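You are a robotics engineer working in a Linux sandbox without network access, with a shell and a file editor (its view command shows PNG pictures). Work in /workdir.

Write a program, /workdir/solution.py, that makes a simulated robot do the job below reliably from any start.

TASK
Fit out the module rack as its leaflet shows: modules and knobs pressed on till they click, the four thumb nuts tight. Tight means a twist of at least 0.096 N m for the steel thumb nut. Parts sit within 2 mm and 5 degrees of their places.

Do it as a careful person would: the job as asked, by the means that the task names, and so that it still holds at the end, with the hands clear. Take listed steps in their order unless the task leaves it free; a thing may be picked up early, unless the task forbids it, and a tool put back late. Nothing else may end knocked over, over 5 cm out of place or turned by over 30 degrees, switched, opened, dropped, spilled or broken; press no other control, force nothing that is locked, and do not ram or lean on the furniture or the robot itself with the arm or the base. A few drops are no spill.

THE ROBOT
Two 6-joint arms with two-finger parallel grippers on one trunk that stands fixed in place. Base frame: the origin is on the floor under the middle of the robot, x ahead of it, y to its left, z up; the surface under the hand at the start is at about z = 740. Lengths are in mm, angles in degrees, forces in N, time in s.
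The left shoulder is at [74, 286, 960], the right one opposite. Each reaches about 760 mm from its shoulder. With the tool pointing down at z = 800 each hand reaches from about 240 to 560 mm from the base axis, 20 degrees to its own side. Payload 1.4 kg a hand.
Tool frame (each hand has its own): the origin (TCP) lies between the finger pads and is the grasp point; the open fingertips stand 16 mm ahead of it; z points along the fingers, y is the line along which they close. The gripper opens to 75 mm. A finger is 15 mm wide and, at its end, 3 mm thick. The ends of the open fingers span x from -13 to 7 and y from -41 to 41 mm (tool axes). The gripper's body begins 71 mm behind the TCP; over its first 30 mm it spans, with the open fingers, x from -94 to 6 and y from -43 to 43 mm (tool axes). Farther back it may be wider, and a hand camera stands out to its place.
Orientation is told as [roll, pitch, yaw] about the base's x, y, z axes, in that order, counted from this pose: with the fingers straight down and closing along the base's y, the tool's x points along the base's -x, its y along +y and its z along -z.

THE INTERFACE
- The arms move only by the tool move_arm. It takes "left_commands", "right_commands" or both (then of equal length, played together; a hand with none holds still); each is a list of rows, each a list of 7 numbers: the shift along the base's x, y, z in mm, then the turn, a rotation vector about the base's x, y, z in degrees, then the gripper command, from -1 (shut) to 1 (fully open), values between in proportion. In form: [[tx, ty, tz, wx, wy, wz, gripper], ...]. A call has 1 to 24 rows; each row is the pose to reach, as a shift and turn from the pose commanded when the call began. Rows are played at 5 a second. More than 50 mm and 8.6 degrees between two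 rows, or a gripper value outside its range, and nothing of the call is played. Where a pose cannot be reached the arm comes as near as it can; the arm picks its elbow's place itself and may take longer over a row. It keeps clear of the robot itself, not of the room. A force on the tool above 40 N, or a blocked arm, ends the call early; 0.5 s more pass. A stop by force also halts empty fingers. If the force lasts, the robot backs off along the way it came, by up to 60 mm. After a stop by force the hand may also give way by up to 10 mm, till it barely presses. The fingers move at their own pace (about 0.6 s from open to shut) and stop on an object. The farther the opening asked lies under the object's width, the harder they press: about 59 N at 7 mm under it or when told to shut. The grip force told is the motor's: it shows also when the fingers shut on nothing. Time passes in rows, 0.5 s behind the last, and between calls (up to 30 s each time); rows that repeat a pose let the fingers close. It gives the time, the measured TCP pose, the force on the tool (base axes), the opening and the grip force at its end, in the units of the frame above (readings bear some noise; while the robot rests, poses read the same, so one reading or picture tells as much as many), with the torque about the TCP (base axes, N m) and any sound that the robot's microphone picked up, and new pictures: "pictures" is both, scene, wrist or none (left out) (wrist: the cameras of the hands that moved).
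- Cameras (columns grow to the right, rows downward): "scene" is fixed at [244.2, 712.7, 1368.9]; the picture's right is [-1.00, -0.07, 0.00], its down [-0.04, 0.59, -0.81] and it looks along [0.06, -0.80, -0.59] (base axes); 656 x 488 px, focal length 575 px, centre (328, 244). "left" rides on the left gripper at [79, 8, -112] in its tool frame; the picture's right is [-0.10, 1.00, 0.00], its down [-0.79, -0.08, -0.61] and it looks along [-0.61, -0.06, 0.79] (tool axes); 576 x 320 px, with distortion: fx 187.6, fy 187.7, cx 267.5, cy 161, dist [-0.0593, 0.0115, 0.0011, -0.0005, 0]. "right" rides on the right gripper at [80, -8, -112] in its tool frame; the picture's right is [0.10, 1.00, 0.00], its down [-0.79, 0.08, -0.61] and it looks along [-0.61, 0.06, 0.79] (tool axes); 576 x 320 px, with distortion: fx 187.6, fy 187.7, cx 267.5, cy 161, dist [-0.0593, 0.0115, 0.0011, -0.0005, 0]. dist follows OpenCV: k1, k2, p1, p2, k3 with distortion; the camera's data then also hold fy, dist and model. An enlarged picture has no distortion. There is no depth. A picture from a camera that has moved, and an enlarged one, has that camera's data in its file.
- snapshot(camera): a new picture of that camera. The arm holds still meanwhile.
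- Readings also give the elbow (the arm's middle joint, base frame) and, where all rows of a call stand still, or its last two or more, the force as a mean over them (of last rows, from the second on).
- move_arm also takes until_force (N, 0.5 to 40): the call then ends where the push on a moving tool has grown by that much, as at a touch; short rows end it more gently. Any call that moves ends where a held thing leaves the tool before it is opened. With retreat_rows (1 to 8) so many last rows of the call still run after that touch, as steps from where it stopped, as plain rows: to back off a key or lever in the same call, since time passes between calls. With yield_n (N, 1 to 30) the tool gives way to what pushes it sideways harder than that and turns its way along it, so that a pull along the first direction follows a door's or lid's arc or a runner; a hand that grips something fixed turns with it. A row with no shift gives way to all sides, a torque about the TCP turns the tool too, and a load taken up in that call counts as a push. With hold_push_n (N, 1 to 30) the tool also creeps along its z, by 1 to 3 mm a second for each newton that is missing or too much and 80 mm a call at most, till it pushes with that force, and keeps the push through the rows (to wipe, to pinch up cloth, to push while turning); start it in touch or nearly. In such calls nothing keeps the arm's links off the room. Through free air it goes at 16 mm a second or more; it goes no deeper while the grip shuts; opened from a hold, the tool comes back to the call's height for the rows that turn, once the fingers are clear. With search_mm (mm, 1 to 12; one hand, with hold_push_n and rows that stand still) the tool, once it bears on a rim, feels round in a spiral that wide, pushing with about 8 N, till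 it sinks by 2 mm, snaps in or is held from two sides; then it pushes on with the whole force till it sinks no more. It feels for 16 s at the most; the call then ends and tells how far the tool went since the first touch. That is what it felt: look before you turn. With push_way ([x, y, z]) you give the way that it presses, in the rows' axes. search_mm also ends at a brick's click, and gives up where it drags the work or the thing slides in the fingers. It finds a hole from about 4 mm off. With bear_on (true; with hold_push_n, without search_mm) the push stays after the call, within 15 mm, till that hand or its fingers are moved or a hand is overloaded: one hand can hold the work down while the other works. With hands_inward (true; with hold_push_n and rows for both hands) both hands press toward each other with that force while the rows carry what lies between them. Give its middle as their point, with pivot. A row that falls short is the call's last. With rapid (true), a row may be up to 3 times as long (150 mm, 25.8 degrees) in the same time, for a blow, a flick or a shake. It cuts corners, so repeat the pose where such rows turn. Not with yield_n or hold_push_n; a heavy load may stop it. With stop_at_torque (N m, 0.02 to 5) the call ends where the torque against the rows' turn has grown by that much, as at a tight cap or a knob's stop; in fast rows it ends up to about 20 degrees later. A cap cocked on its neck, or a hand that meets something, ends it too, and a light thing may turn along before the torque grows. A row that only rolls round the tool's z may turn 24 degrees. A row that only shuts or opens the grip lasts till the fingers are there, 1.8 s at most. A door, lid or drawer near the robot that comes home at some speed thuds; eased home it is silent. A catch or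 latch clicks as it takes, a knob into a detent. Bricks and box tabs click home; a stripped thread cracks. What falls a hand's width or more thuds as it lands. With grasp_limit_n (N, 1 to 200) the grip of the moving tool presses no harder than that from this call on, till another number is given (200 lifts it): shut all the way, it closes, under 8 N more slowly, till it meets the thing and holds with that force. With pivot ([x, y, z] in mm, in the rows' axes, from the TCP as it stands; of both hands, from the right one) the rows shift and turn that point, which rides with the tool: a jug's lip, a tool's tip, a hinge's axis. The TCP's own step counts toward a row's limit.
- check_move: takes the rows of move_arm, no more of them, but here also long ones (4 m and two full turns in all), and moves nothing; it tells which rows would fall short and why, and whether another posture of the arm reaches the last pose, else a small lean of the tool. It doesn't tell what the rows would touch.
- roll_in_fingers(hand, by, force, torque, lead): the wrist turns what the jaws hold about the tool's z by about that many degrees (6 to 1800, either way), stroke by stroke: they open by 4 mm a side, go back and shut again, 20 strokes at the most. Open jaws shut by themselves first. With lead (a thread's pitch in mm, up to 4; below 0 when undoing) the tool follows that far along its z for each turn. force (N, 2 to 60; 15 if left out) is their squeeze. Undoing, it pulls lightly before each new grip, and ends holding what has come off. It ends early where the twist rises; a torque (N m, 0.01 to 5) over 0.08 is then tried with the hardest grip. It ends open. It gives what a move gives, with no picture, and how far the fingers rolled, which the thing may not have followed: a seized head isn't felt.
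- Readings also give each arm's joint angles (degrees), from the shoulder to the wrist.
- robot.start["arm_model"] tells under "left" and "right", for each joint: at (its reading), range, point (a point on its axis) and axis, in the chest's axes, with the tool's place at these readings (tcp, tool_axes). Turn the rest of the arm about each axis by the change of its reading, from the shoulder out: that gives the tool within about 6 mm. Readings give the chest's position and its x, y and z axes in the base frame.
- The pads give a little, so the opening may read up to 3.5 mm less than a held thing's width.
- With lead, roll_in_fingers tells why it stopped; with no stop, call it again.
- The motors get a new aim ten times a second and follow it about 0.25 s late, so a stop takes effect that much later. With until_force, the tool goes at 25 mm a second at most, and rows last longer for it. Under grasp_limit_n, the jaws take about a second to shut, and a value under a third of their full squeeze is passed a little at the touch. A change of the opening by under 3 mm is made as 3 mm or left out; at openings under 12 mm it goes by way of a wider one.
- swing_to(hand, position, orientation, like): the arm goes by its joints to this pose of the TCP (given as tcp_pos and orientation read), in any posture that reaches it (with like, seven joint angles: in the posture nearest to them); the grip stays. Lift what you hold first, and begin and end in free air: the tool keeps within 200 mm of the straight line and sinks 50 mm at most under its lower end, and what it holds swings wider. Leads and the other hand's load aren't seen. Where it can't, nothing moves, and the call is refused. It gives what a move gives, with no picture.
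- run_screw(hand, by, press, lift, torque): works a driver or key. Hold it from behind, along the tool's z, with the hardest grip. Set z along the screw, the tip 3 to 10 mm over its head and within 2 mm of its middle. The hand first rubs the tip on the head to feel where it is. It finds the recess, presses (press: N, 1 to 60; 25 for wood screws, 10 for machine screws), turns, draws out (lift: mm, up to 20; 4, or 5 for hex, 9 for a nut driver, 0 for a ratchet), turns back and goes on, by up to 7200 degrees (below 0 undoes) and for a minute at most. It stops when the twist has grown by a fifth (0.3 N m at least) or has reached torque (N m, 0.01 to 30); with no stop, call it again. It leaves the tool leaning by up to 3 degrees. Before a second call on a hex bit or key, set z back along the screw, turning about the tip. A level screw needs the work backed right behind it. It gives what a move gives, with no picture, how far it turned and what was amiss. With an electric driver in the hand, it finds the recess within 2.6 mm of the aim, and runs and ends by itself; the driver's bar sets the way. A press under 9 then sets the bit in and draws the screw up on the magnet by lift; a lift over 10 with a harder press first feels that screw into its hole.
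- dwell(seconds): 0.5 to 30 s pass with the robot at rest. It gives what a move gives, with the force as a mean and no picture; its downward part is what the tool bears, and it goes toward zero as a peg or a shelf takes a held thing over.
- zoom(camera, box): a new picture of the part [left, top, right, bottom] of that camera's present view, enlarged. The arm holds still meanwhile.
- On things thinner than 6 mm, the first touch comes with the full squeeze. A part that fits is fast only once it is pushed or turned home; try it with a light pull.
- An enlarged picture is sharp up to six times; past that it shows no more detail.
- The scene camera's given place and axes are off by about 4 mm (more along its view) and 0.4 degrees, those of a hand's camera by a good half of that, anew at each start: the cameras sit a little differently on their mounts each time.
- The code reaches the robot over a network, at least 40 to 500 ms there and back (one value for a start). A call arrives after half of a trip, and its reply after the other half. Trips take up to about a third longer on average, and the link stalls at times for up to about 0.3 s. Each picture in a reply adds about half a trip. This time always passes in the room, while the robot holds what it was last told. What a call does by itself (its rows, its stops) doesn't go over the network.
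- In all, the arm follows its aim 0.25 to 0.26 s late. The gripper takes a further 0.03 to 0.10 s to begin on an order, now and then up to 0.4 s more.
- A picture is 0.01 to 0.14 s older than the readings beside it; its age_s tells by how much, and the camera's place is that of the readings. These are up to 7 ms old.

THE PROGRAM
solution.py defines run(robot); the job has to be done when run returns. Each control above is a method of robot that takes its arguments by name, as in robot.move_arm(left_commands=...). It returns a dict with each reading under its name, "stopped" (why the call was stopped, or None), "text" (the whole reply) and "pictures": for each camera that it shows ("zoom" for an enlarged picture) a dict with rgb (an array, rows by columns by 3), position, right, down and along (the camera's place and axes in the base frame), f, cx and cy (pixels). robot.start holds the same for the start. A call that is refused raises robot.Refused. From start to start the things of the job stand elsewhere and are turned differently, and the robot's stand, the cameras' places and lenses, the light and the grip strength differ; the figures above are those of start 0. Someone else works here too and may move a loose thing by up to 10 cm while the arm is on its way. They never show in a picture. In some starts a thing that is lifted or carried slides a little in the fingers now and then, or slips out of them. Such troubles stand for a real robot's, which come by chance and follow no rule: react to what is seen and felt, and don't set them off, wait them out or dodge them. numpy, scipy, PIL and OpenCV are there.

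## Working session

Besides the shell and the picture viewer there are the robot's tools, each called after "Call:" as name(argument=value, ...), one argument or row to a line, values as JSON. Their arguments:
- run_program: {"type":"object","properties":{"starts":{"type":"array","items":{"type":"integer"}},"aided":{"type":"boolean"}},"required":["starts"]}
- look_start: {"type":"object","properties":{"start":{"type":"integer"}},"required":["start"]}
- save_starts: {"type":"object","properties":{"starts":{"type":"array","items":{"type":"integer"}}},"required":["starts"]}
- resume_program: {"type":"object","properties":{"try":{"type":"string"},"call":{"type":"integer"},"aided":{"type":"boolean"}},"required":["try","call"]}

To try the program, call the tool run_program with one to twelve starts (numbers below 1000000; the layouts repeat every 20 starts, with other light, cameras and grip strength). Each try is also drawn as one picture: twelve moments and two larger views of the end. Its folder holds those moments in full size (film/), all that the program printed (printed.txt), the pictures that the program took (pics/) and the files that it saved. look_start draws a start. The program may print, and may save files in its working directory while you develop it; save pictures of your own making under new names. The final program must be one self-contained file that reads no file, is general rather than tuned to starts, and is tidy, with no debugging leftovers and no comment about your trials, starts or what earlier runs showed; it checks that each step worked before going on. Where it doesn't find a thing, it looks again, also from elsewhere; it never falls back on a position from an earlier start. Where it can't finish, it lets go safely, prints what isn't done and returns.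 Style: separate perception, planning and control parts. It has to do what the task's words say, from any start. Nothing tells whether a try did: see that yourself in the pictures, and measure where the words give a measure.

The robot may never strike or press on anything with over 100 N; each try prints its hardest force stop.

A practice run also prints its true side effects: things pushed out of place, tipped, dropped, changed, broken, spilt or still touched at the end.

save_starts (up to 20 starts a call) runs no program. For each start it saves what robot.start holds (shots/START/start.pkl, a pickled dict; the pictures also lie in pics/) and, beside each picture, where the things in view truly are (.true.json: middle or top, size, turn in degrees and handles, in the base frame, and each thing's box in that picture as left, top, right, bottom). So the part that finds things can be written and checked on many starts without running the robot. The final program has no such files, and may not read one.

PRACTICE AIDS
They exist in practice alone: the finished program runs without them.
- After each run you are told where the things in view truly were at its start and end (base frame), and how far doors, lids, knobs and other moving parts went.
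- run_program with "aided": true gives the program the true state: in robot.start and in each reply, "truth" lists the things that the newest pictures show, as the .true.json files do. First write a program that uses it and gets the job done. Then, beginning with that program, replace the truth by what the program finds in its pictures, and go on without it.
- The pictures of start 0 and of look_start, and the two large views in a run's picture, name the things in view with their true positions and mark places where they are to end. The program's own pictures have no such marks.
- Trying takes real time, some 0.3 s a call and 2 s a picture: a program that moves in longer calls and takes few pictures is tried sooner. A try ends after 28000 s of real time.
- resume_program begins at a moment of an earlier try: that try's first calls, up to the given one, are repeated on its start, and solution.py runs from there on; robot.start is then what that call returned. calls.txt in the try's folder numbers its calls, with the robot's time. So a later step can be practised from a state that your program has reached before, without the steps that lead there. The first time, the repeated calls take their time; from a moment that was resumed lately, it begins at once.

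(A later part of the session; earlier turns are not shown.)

```bash
cd /workdir && ls -la . src tmp runs && cat build.sh && cat src/p0_geom.py src/p1_shape.py
```

```text
.:
total 112
drwxr-xr-x 10 agent agent  4096 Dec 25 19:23 .
drwxr-xr-x 22 root  root   4096 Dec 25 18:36 ..
-rwxr-xr-x  1 agent agent   198 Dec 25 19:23 build.sh
drwxr-xr-x  2 agent agent  4096 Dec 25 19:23 old
drwxr-xr-x  2 agent agent  4096 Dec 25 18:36 pics
drwxr-xr-x 14 agent agent  4096 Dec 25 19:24 runs
drwxr-xr-x 22 agent agent  4096 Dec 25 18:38 shots
-rw-r--r--  1 agent agent 62195 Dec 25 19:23 solution.py
drwxr-xr-x  2 agent agent  4096 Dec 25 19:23 src
drwxr-xr-x  2 agent agent  4096 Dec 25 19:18 src_old
drwxr-xr-x  3 agent agent  4096 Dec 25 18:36 start0
drwxr-xr-x  2 agent agent  4096 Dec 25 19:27 tmp

runs:
total 56
drwxr-xr-x 14 agent agent 4096 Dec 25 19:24 .
drwxr-xr-x 10 agent agent 4096 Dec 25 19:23 ..
drwxr-xr-x  3 agent agent 4096 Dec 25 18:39 002_start1
drwxr-xr-x  4 agent agent 4096 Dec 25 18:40 003_start4
drwxr-xr-x  4 agent agent 4096 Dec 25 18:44 004_start1
drwxr-xr-x  4 agent agent 4096 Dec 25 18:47 005_start10
drwxr-xr-x  4 agent agent 4096 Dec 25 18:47 005_start12
drwxr-xr-x  4 agent agent 4096 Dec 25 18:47 005_start17
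drwxr-xr-x  4 agent agent 4096 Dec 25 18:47 005_start7
drwxr-xr-x  4 agent agent 4096 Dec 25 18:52 006_start1
drwxr-xr-x  4 agent agent 4096 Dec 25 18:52 006_start17
drwxr-xr-x  4 agent agent 4096 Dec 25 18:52 006_start21
drwxr-xr-x  4 agent agent 4096 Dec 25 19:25 007_start0
drwxr-xr-x  4 agent agent 4096 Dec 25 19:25 007_start12

src:
total 80
drwxr-xr-x  2 agent agent  4096 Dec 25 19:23 .
drwxr-xr-x 10 agent agent  4096 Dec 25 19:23 ..
-rw-r--r--  1 agent agent  5588 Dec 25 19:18 p0_geom.py
-rw-r--r--  1 agent agent 10861 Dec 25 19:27 p1_shape.py
-rw-r--r--  1 agent agent 11618 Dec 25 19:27 p2_view.py
-rw-r--r--  1 agent agent 11834 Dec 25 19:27 p3_world.py
-rw-r--r--  1 agent agent 11562 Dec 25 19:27 p4_find.py
-rw-r--r--  1 agent agent  7914 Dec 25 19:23 p5_terrain.py
-rw-r--r--  1 agent agent  6789 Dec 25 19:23 p7_arm.py

tmp:
total 16404
drwxr-xr-x  2 agent agent    4096 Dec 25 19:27 .
drwxr-xr-x 10 agent agent    4096 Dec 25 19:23 ..
-rw-r--r--  1 agent agent     665 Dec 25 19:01 D.json
-rw-r--r--  1 agent agent  768749 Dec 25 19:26 a.png
-rw-r--r--  1 agent agent 3289177 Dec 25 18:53 b.png
-rw-r--r--  1 agent agent 1506266 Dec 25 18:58 cal.pkl
-rw-r--r--  1 agent agent    2500 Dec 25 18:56 cal1.py
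-rw-r--r--  1 agent agent    3985 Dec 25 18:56 cal2.py
-rw-r--r--  1 agent agent    4464 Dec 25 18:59 cal3.py
-rw-r--r--  1 agent agent  217369 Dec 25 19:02 cal4.pkl
-rw-r--r--  1 agent agent    1782 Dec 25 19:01 cal4.py
-rw-r--r--  1 agent agent    2476 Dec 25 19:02 cal5.py
-rw-r--r--  1 agent agent    4369 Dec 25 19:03 cal6.py
-rw-r--r--  1 agent agent     995 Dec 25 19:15 cal7.py
-rw-r--r--  1 agent agent     800 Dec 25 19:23 dev.py
-rw-r--r--  1 agent agent    2452 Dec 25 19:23 e1.py
-rw-r--r--  1 agent agent    1341 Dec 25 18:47 fr.py
-rw-r--r--  1 agent agent     719 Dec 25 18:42 kin0.py
-rw-r--r--  1 agent agent     474 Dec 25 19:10 kq.py
-rw-r--r--  1 agent agent    2774 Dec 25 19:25 lib.py
-rw-r--r--  1 agent agent 2151687 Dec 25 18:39 m0.png
-rw-r--r--  1 agent agent 2182096 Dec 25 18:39 m1.png
-rw-r--r--  1 agent agent 2141477 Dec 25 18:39 m2.png
-rw-r--r--  1 agent agent 2202310 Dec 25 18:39 m3.png
-rw-r--r--  1 agent agent 2215047 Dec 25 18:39 m4.png
-rw-r--r--  1 agent agent    2227 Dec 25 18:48 meas.py
-rw-r--r--  1 agent agent     653 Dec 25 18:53 mm.py
-rw-r--r--  1 agent agent    1057 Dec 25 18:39 mont.py
-rw-r--r--  1 agent agent    1281 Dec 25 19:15 ortho.py
-rw-r--r--  1 agent agent     572 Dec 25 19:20 t1.py
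-rw-r--r--  1 agent agent     718 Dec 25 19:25 t2.py
-rw-r--r--  1 agent agent     388 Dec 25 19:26 t3.py
-rw-r--r--  1 agent agent    2230 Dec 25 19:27 t4.py
#!/bin/bash
# build.sh [dev files...] : concatenates the parts (and dev files) into solution.py
cd /workdir; cat src/p[0-9]*.py "$@" > solution.py; python3 -c "import solution" && wc -l solution.py
"""Fits out the module rack as its leaflet shows.

Sections: geometry and kinematics, shapes of the things, perception, planning, control, and the job.
Lengths are in mm and angles in radians, unless a name or a comment says degrees. A pose is a 4 x 4 matrix.
"""
import copy
import itertools

import cv2
import numpy as np
from scipy.spatial.transform import Rotation

# ======================================================================================================
# Geometry and kinematics
# ======================================================================================================

DEG = np.pi / 180
EX, EY, EZ = np.eye(3)
HANDS = ("left", "right")
SIDE = {"left": 1.0, "right": -1.0}


def rot(vector):
    return cv2.Rodrigues(np.asarray(vector, float))[0]


def rotvec(matrix):
    return Rotation.from_matrix(matrix).as_rotvec()


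def unit(v):
    return v / (np.linalg.norm(v, axis=-1, keepdims=True) + 1e-12)


def pose(p=(0, 0, 0), R=np.eye(3)):
    T = np.eye(4)
    T[:3, :3], T[:3, 3] = R, p
    return T


def inverse(T):
    return pose(-T[:3, :3].T @ T[:3, 3], T[:3, :3].T)


def carry(T, points):
    return np.asarray(points, float) @ T[:3, :3].T + T[:3, 3]


def shifted(T, shift):
    return pose(T[:3, 3] + shift, T[:3, :3])


def nudged(T, twist):
    """The pose shifted by twist[:3] and turned about its own origin by twist[3:], both in the outer axes."""
    return pose(T[:3, 3] + twist[:3], rot(twist[3:]) @ T[:3, :3])


def twist_to(A, B):
    return np.r_[B[:3, 3] - A[:3, 3], rotvec(B[:3, :3] @ A[:3, :3].T)]


def skew(v):
    return np.array([[0, -v[2], v[1]], [v[2], 0, -v[0]], [-v[1], v[0], 0]])


def lever(offset):
    """Turns a twist about one point into the same twist about a point that lies offset from it."""
    M = np.eye(6)
    M[:3, 3:] = -skew(offset)
    return M


def angle_between(a, b):
    return np.arccos(np.clip(unit(a) @ unit(b), -1, 1))


def turn_onto(a, b):
    """The shortest turn that takes direction a to direction b."""
    axis = np.cross(a, b)
    if np.linalg.norm(axis) < 1e-9:
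        axis = np.cross(a, EX if abs(unit(a)[0]) < 0.9 else EY)
    return rot(unit(axis) * angle_between(a, b))


def wrapped(angle):
    return (angle + np.pi) % (2 * np.pi) - np.pi


def rots(axis, angles):
    """Turns about one coordinate axis (0, 1 or 2), for an array of angles."""
    angles = np.asarray(angles, float)
    i, j = (axis + 1) % 3, (axis + 2) % 3
    R = np.zeros(angles.shape + (3, 3))
    R[..., axis, axis] = 1
    R[..., i, i] = R[..., j, j] = np.cos(angles)
    R[..., j, i] = np.sin(angles)
    R[..., i, j] = -R[..., j, i]
    return R


TOOL_DOWN = np.diag([-1.0, 1.0, -1.0])
TOOL_ON_WRIST = np.array([[0, 0, 1.0], [0, 1, 0], [-1, 0, 0]])
TCP_FROM_WRIST = np.array([44.0, 0.0, 166.3])
SHOULDER_OUT, SHOULDER_Z, UPPER_ARM, FOREARM, FOREARM_RISE, WRIST = 20.0, 960.0, 264.0, 245.0, 60.0, 74.0
# The joint ranges, less a reserve; the elbow is kept short of full stretch.
JOINT_LOW = np.array([-140, -84, -66, -86, -84, -115]) * DEG
JOINT_HIGH = np.array([140, 114, 82, 86.5, 84, 115]) * DEG


def tool_axes(yaw, tilt):
    """Tool axes with a level closing line. A positive tilt lowers the camera's side of the hand."""
    return rots(2, yaw) @ rots(1, -np.asarray(tilt, float)) @ TOOL_DOWN


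def arm_base(hand):
    return np.array([60.0, 300.0 * SIDE[hand], 0.0])


def joint_frames(hand, q):
    """A point on each joint's axis, the axes, and the tool's pose."""
    turn = rots(2, q[0])
    upper, fore, wrist = (turn @ rots(1, a) for a in np.cumsum(q[1:4]))
    hand_axes = wrist @ rots(2, q[4])
    R = hand_axes @ rots(0, q[5]) @ TOOL_ON_WRIST
    foot = arm_base(hand) + SHOULDER_Z * EZ
    shoulder = foot + SHOULDER_OUT * turn[:, 0]
    elbow = shoulder + UPPER_ARM * upper[:, 2]
    fore_end = elbow + fore @ [FOREARM, 0, FOREARM_RISE]
    centre = fore_end + WRIST * wrist[:, 0]
    points = np.array([foot, shoulder, elbow, fore_end, centre, centre])
    axes = np.array([EZ, turn[:, 1], turn[:, 1], turn[:, 1], wrist[:, 2], hand_axes[:, 0]])
    return points, axes, pose(centre + R @ TCP_FROM_WRIST, R)


def forward(hand, q):
    return joint_frames(hand, q)[2]


def jacobian(hand, q):
    points, axes, T = joint_frames(hand, q)
    return np.hstack([np.cross(axes, T[:3, 3] - points), axes]).T


def joints_for(hand, T):
    """Joint angles for one tool pose or a stack of them; NaN where the arm is too short."""
    R = T[..., :3, :3]
    centre = T[..., :3, 3] - R @ TCP_FROM_WRIST - arm_base(hand)
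    q0 = np.arctan2(centre[..., 1], centre[..., 0])
    M = rots(2, -q0) @ R @ TOOL_ON_WRIST.T
    pitch = np.arctan2(-M[..., 2, 0], M[..., 0, 0])
    pitch = np.where(pitch < -np.pi / 2, pitch + 2 * np.pi, pitch)
    out = np.hypot(centre[..., 0], centre[..., 1]) - WRIST * np.cos(pitch) - SHOULDER_OUT
    up = centre[..., 2] + WRIST * np.sin(pitch) - SHOULDER_Z
    lower = np.hypot(FOREARM, FOREARM_RISE)
    cosine = (out ** 2 + up ** 2 - UPPER_ARM ** 2 - lower ** 2) / (2 * UPPER_ARM * lower)
    bend = np.arccos(np.where(np.abs(cosine) <= 1, cosine, np.nan))
    q1 = np.arctan2(out, up) - np.arctan2(lower * np.sin(bend), UPPER_ARM + lower * np.cos(bend))
    q2 = bend + np.arctan2(FOREARM_RISE, FOREARM) - np.pi / 2
    return np.stack([q0, q1, q2, pitch - q1 - q2, np.arcsin(np.clip(M[..., 1, 0], -1, 1)),
                     np.arctan2(-M[..., 1, 2], M[..., 1, 1])], -1)


def joint_room(q):
    """How far the nearest joint is from its end; negative out of reach."""
    return np.nan_to_num(np.minimum(q - JOINT_LOW, JOINT_HIGH - q).min(-1), nan=-1.0)


# ======================================================================================================
# Shapes of the things
# ======================================================================================================

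MATERIALS = ("any", "red", "blue", "yellow", "green", "brown", "wood", "grey", "dark", "steel")
MATERIAL = {name: k for k, name in enumerate(MATERIALS)}


class Shape:
    """A union of six-sided blocks and upright cylinders, with the edges by which it is found in a picture."""

    def __init__(self):
        self.planes, self.block_material, self.corners = [], [], []
        self.cylinders, self.cylinder_material = [], []
        self.lines, self.rings, self.flanks = [], [], []

    def block(self, bottom, top, material, edges="all", fillet=0.0):
        """A block between two rectangles, each given as (x0, x1, y0, y1, z)."""
        v = np.array([[r[i], r[j], r[4]] for r in (bottom, top) for i, j in ((0, 2), (1, 2), (1, 3), (0, 3))], float)
        faces = [(3, 2, 1, 0), (4, 5, 6, 7)] + [(i, (i + 1) % 4, (i + 1) % 4 + 4, i + 4) for i in range(4)]
        normals = unit(np.array([np.cross(v[f[2]] - v[f[0]], v[f[3]] - v[f[1]]) for f in faces]))
        self.planes.append(np.c_[normals, [n @ v[f[0]] for n, f in zip(normals, faces)]])
        self.block_material.append(MATERIAL[material])
        self.corners.append(v)
        wanted = {"all": range(6), "none": [], "top": [1], "front": [5]}[edges]
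        for a, b in itertools.combinations(range(6), 2):
            shared = sorted(set(faces[a]) & set(faces[b]))
            if len(shared) == 2 and (a in wanted or b in wanted):
                self.lines.append(np.r_[v[shared[0]], v[shared[1]], normals[a], normals[b], fillet])
        return self

    def box(self, x, y, z, material, edges="all", fillet=0.0):
        x, y = sorted(x), sorted(y)
        return self.block((*x, *y, z[0]), (*x, *y, z[1]), material, edges, fillet)

    def cylinder(self, x, y, radius, z, material, edges=("top", "flank", "bottom")):
        self.cylinders.append((x, y, radius, z[0], z[1]))
        self.cylinder_material.append(MATERIAL[material])
        self.rings += [(x, y, radius, height) for name, height in zip(("bottom", "top"), z) if name in edges]
        if "flank" in edges:
            self.flanks.append((x, y, radius, z[0], z[1]))
        return self

    def done(self):
        self.planes = np.array(self.planes).reshape(-1, 6, 4)
        self.cylinders = np.array(self.cylinders, float).reshape(-1, 5)
        self.lines = np.array(self.lines).reshape(-1, 13)
        self.materials = np.array(self.block_material + self.cylinder_material)
        self.skin = self.surface(6.0)
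        self.low, self.high = self.skin.min(0), self.skin.max(0)
        self.middle = (self.low + self.high) / 2
        self.radius = np.linalg.norm(self.skin - self.middle, axis=1).max() + 0.5
        return self

    def surface(self, spacing):
        """Points on the faces of all the solids."""
        def steps(length):
            return np.linspace(0, 1, 1 + int(np.ceil(length / spacing + 1e-9)))

        points = []
        for v in self.corners:
            v = v[[0, 1, 3, 2, 4, 5, 7, 6]].reshape(2, 2, 2, 3)
            grid = np.stack(np.meshgrid(*(steps(np.linalg.norm(np.diff(v, axis=k), axis=3).max()) for k in range(3))), -1)
            grid = grid[(grid % 1 == 0).any(-1)]
            points.append(np.einsum("in,jn,kn,ijkc->nc", *(np.array([1 - u, u]) for u in grid.T), v))
        for x, y, radius, z0, z1 in self.cylinders:
            rings = [(radius, z) for z in z0 + (z1 - z0) * steps(z1 - z0)]
            for r, z in rings + [(r, z) for r in radius * steps(radius)[:-1] for z in (z0, z1)]:
                angles = 2 * np.pi * steps(4 * np.pi * r)[1:]
                points.append(np.c_[x + r * np.cos(angles), y + r * np.sin(angles), z + 0 * angles])
        return np.vstack(points)

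    def hits(self, origin, rays):
        """For unit rays from one point: the distance to the first hit, and that solid's number."""
        with np.errstate(divide="ignore", invalid="ignore"):
            rate = (rays @ self.planes[:, :, :3].reshape(-1, 3).T).reshape(len(rays), len(self.planes), 6)
            t = (self.planes[:, :, 3] - self.planes[:, :, :3] @ origin) / rate
            enter, leave = np.where(rate < 0, t, -np.inf).max(2), np.where(rate >= 0, t, np.inf).min(2)
            x, y, radius, z0, z1 = self.cylinders.T
            a = rays[:, :1] ** 2 + rays[:, 1:2] ** 2
            b = rays[:, :1] * (origin[0] - x) + rays[:, 1:2] * (origin[1] - y)
            root = np.sqrt(b * b - a * ((origin[0] - x) ** 2 + (origin[1] - y) ** 2 - radius ** 2))
            t0, t1 = (z0 - origin[2]) / rays[:, 2:], (z1 - origin[2]) / rays[:, 2:]
            enter = np.hstack([enter, np.maximum((-b - root) / a, np.minimum(t0, t1))])
            leave = np.hstack([leave, np.minimum((-b + root) / a, np.maximum(t0, t1))])
            enter = np.where((enter <= leave) & (enter > 0), enter, np.inf)
        return enter.min(1), enter.argmin(1)

    def edge_points(self, eye, spacing):
        """Points on the edges that face the eye, their tangents, and the step from a sharp edge to its fillet."""
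        points, tangents, steps = [np.zeros((0, 3))], [np.zeros((0, 3))], [np.zeros((0, 3))]
        for line in self.lines:
            a, b, n1, n2, fillet = line[:3], line[3:6], line[6:9], line[9:12], line[12]
            facing, length = (int(n1 @ (eye - a) > 0) + int(n2 @ (eye - a) > 0)), np.linalg.norm(b - a)
            count = int(length / spacing)
            if facing == 0 or count == 0 or (facing == 2 and fillet > 0):
                continue
            p = a + np.outer((np.arange(count) + 0.5) / count, b - a)
            outward = unit(np.cross(b - a, eye - a))
            outward *= np.sign(outward @ (n1 + n2))
            points.append(p)
            tangents.append(np.tile((b - a) / length, (count, 1)))
            steps.append(np.tile(fillet * (outward - n1 - n2), (count, 1)))
        for x, y, radius, z in self.rings:
            angles = np.linspace(0, 2 * np.pi, max(8, int(9 * radius / spacing)), endpoint=False)
            outward = np.c_[np.cos(angles), np.sin(angles), 0 * angles]
            points.append([x, y, z] + radius * outward)
            tangents.append(outward @ skew(EZ).T)
            steps.append(0 * outward)
        for x, y, radius, z0, z1 in self.flanks:
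            count = max(1, int(1.4 * (z1 - z0) / spacing))
            heights = z0 + (z1 - z0) * (np.arange(count) + 0.5) / count
            toward = np.arctan2(eye[1] - y, eye[0] - x)
            half = np.arccos(min(1.0, radius / np.hypot(eye[0] - x, eye[1] - y)))
            for a in (toward - half, toward + half):
                points.append([x + radius * np.cos(a), y + radius * np.sin(a), 0] + np.outer(heights, EZ))
                tangents.append(np.tile(EZ, (count, 1)))
                steps.append(np.zeros((count, 3)))
        return np.vstack(points), np.vstack(tangents), np.vstack(steps)



TABLE_Z, BOARD_Z = 740.0, 750.0
COLOURS = ("red", "blue", "yellow", "green")
SLOT_Y = dict(zip(COLOURS, (63.0, 21.0, -21.0, -63.0)))
SEAT_Z, STUD_TOP = 12.0, 74.0                                      # in the rack, above the board
PANEL_Z, SHAFT_TOP, HOLE_X, HANDLE_X = 53.0, 66.5, -60.0, 7.0      # in a module, from the middle of its underside
SHAFT_X = {"large": -26.0, "small": 46.0}
RADIUS = {"large": 10.6, "small": 7.75, "nut": 9.15}
HEIGHT = {"large": 17.3, "small": 17.3, "nut": 12.8}
BOARD_HALF = np.array([164.4, 319.3])
# Cross-sections of a finger from its root to its tip: x0, x1, y0, y1 (outward from the pad) and z.
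FINGER = np.array([[-90, 5.2, 4.35, 26.8, -65], [-54, 5.3, 2.3, 21.8, -45], [-34, 5.4, 0.5, 12.9, -25],
                   [-21.4, 5.3, -0.25, 6.7, -8], [-13.5, 5.4, -0.3, 5, 4], [-6, 5.7, 0.2, 2.5, 15]])


def module_shape(colour):
    shape = Shape().box((-67.8, 67.8), (-20.1, 20.1), (50.1, PANEL_Z), colour)
    shape.box((-49.75, 49.75), (-18.6, 18.6), (6.1, 50.1), colour)
    for k in (-1, 1):
        shape.block((*sorted((21 * k, 48 * k)), -16.8, 16.8, 0), (*sorted((19 * k, 49.75 * k)), -18.6, 18.6, 6.1), colour)
    shape.box((HANDLE_X - 3.9, HANDLE_X + 3.9), (-12.9, 12.9), (PANEL_Z, 72.9), "steel", fillet=1.5)
    print_z = (PANEL_Z - 0.1, PANEL_Z + 0.03)
    shape.cylinder(HOLE_X, 0, 3.35, print_z, "any", ["top"])
    for x, dial in ((SHAFT_X["large"], 15.45), (SHAFT_X["small"], 13.45)):
        shape.cylinder(x, 0, dial, print_z, "dark", ["top"])
        shape.cylinder(x, 0, 4.6, (PANEL_Z, 54.8), "steel", ["top"])
        shape.cylinder(x, 0, 3.0, (54.8, 65.3), "steel", ["top", "flank"])
    return shape.done()


def rack_shape():
    shape = Shape().box((-50.9, 50.9), (-84, 84), (0, 10), "grey", "none")
    for k in (-1, 1):
        shape.box((-70.9, 70.9), (84 * k, 98 * k), (4.8, 65.4), "brown", fillet=2)
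        shape.box((50.9 * k, 68.8 * k), (-84, 84), (0, 62), "grey")
    for y in (-42, 0, 42):
        shape.box((-50.9, 50.9), (y - 1.5, y + 1.5), (0, 58), "grey", "top")
    for colour, y in SLOT_Y.items():
        shape.cylinder(HOLE_X, y, 2.2, (62, STUD_TOP), "steel", ["top", "flank"])
        shape.box((-69.2, -68.8), (y - 16.1, y + 16.1), (44, 58), colour, "front")
        shape.box((-18, 18), (y - 11.8, y + 11.8), (10, 16.8), "green", "top")
    return shape.done()


def knob_shape(size, colour):
    radius, height = RADIUS[size], HEIGHT[size]
    shape = Shape().cylinder(0, 0, radius, (0, height - 1.25), colour)
    shape.cylinder(0, 0, radius - 1.25, (height - 1.25, height - 0.1), colour, [])
    shape.cylinder(0, 0, 0.615 * radius, (height - 0.1, height), "steel", ["top"])
    return shape.cylinder(0, 0, 3.2, (-0.03, 0), "dark", ["bottom"]).done()


def nut_shape():
    shape = Shape().cylinder(0, 0, RADIUS["nut"], (3.6, HEIGHT["nut"]), "steel")
    shape.cylinder(0, 0, 6.6, (0, 3.6), "steel", ["flank", "bottom"])
    return shape.cylinder(0, 0, 2.5, (-0.03, HEIGHT["nut"] + 0.03), "any", ["top", "bottom"]).done()


def board_shape():
    x, y = np.outer(BOARD_HALF, [-1, 1])
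    shape = Shape().box(x, y, (-0.1, 0), "grey", "top").box(x, y, (-10, -0.1), "any", "none")
    return shape.box((-200, 220), (-345, 345), (-40, -10), "wood", "none").done()


def finger_blocks(shape, opening, sides=(-1, 1), sections=slice(None)):
    for k in sides:
        cuts = [(x0, x1, *sorted((k * (opening / 2 + y0), k * (opening / 2 + y1))), z)
                for x0, x1, y0, y1, z in FINGER[sections]]
        for root, tip in zip(cuts, cuts[1:]):
            shape.block(root, tip, "dark", "all" if root[4] > -30 else "none", fillet=1e-3)
    return shape


def hand_shape(opening):
    """The gripper as its own camera sees it."""
    return finger_blocks(Shape(), opening).box((-94, 12), (-46, 46), (-101, -66), "dark", "none").done()
```

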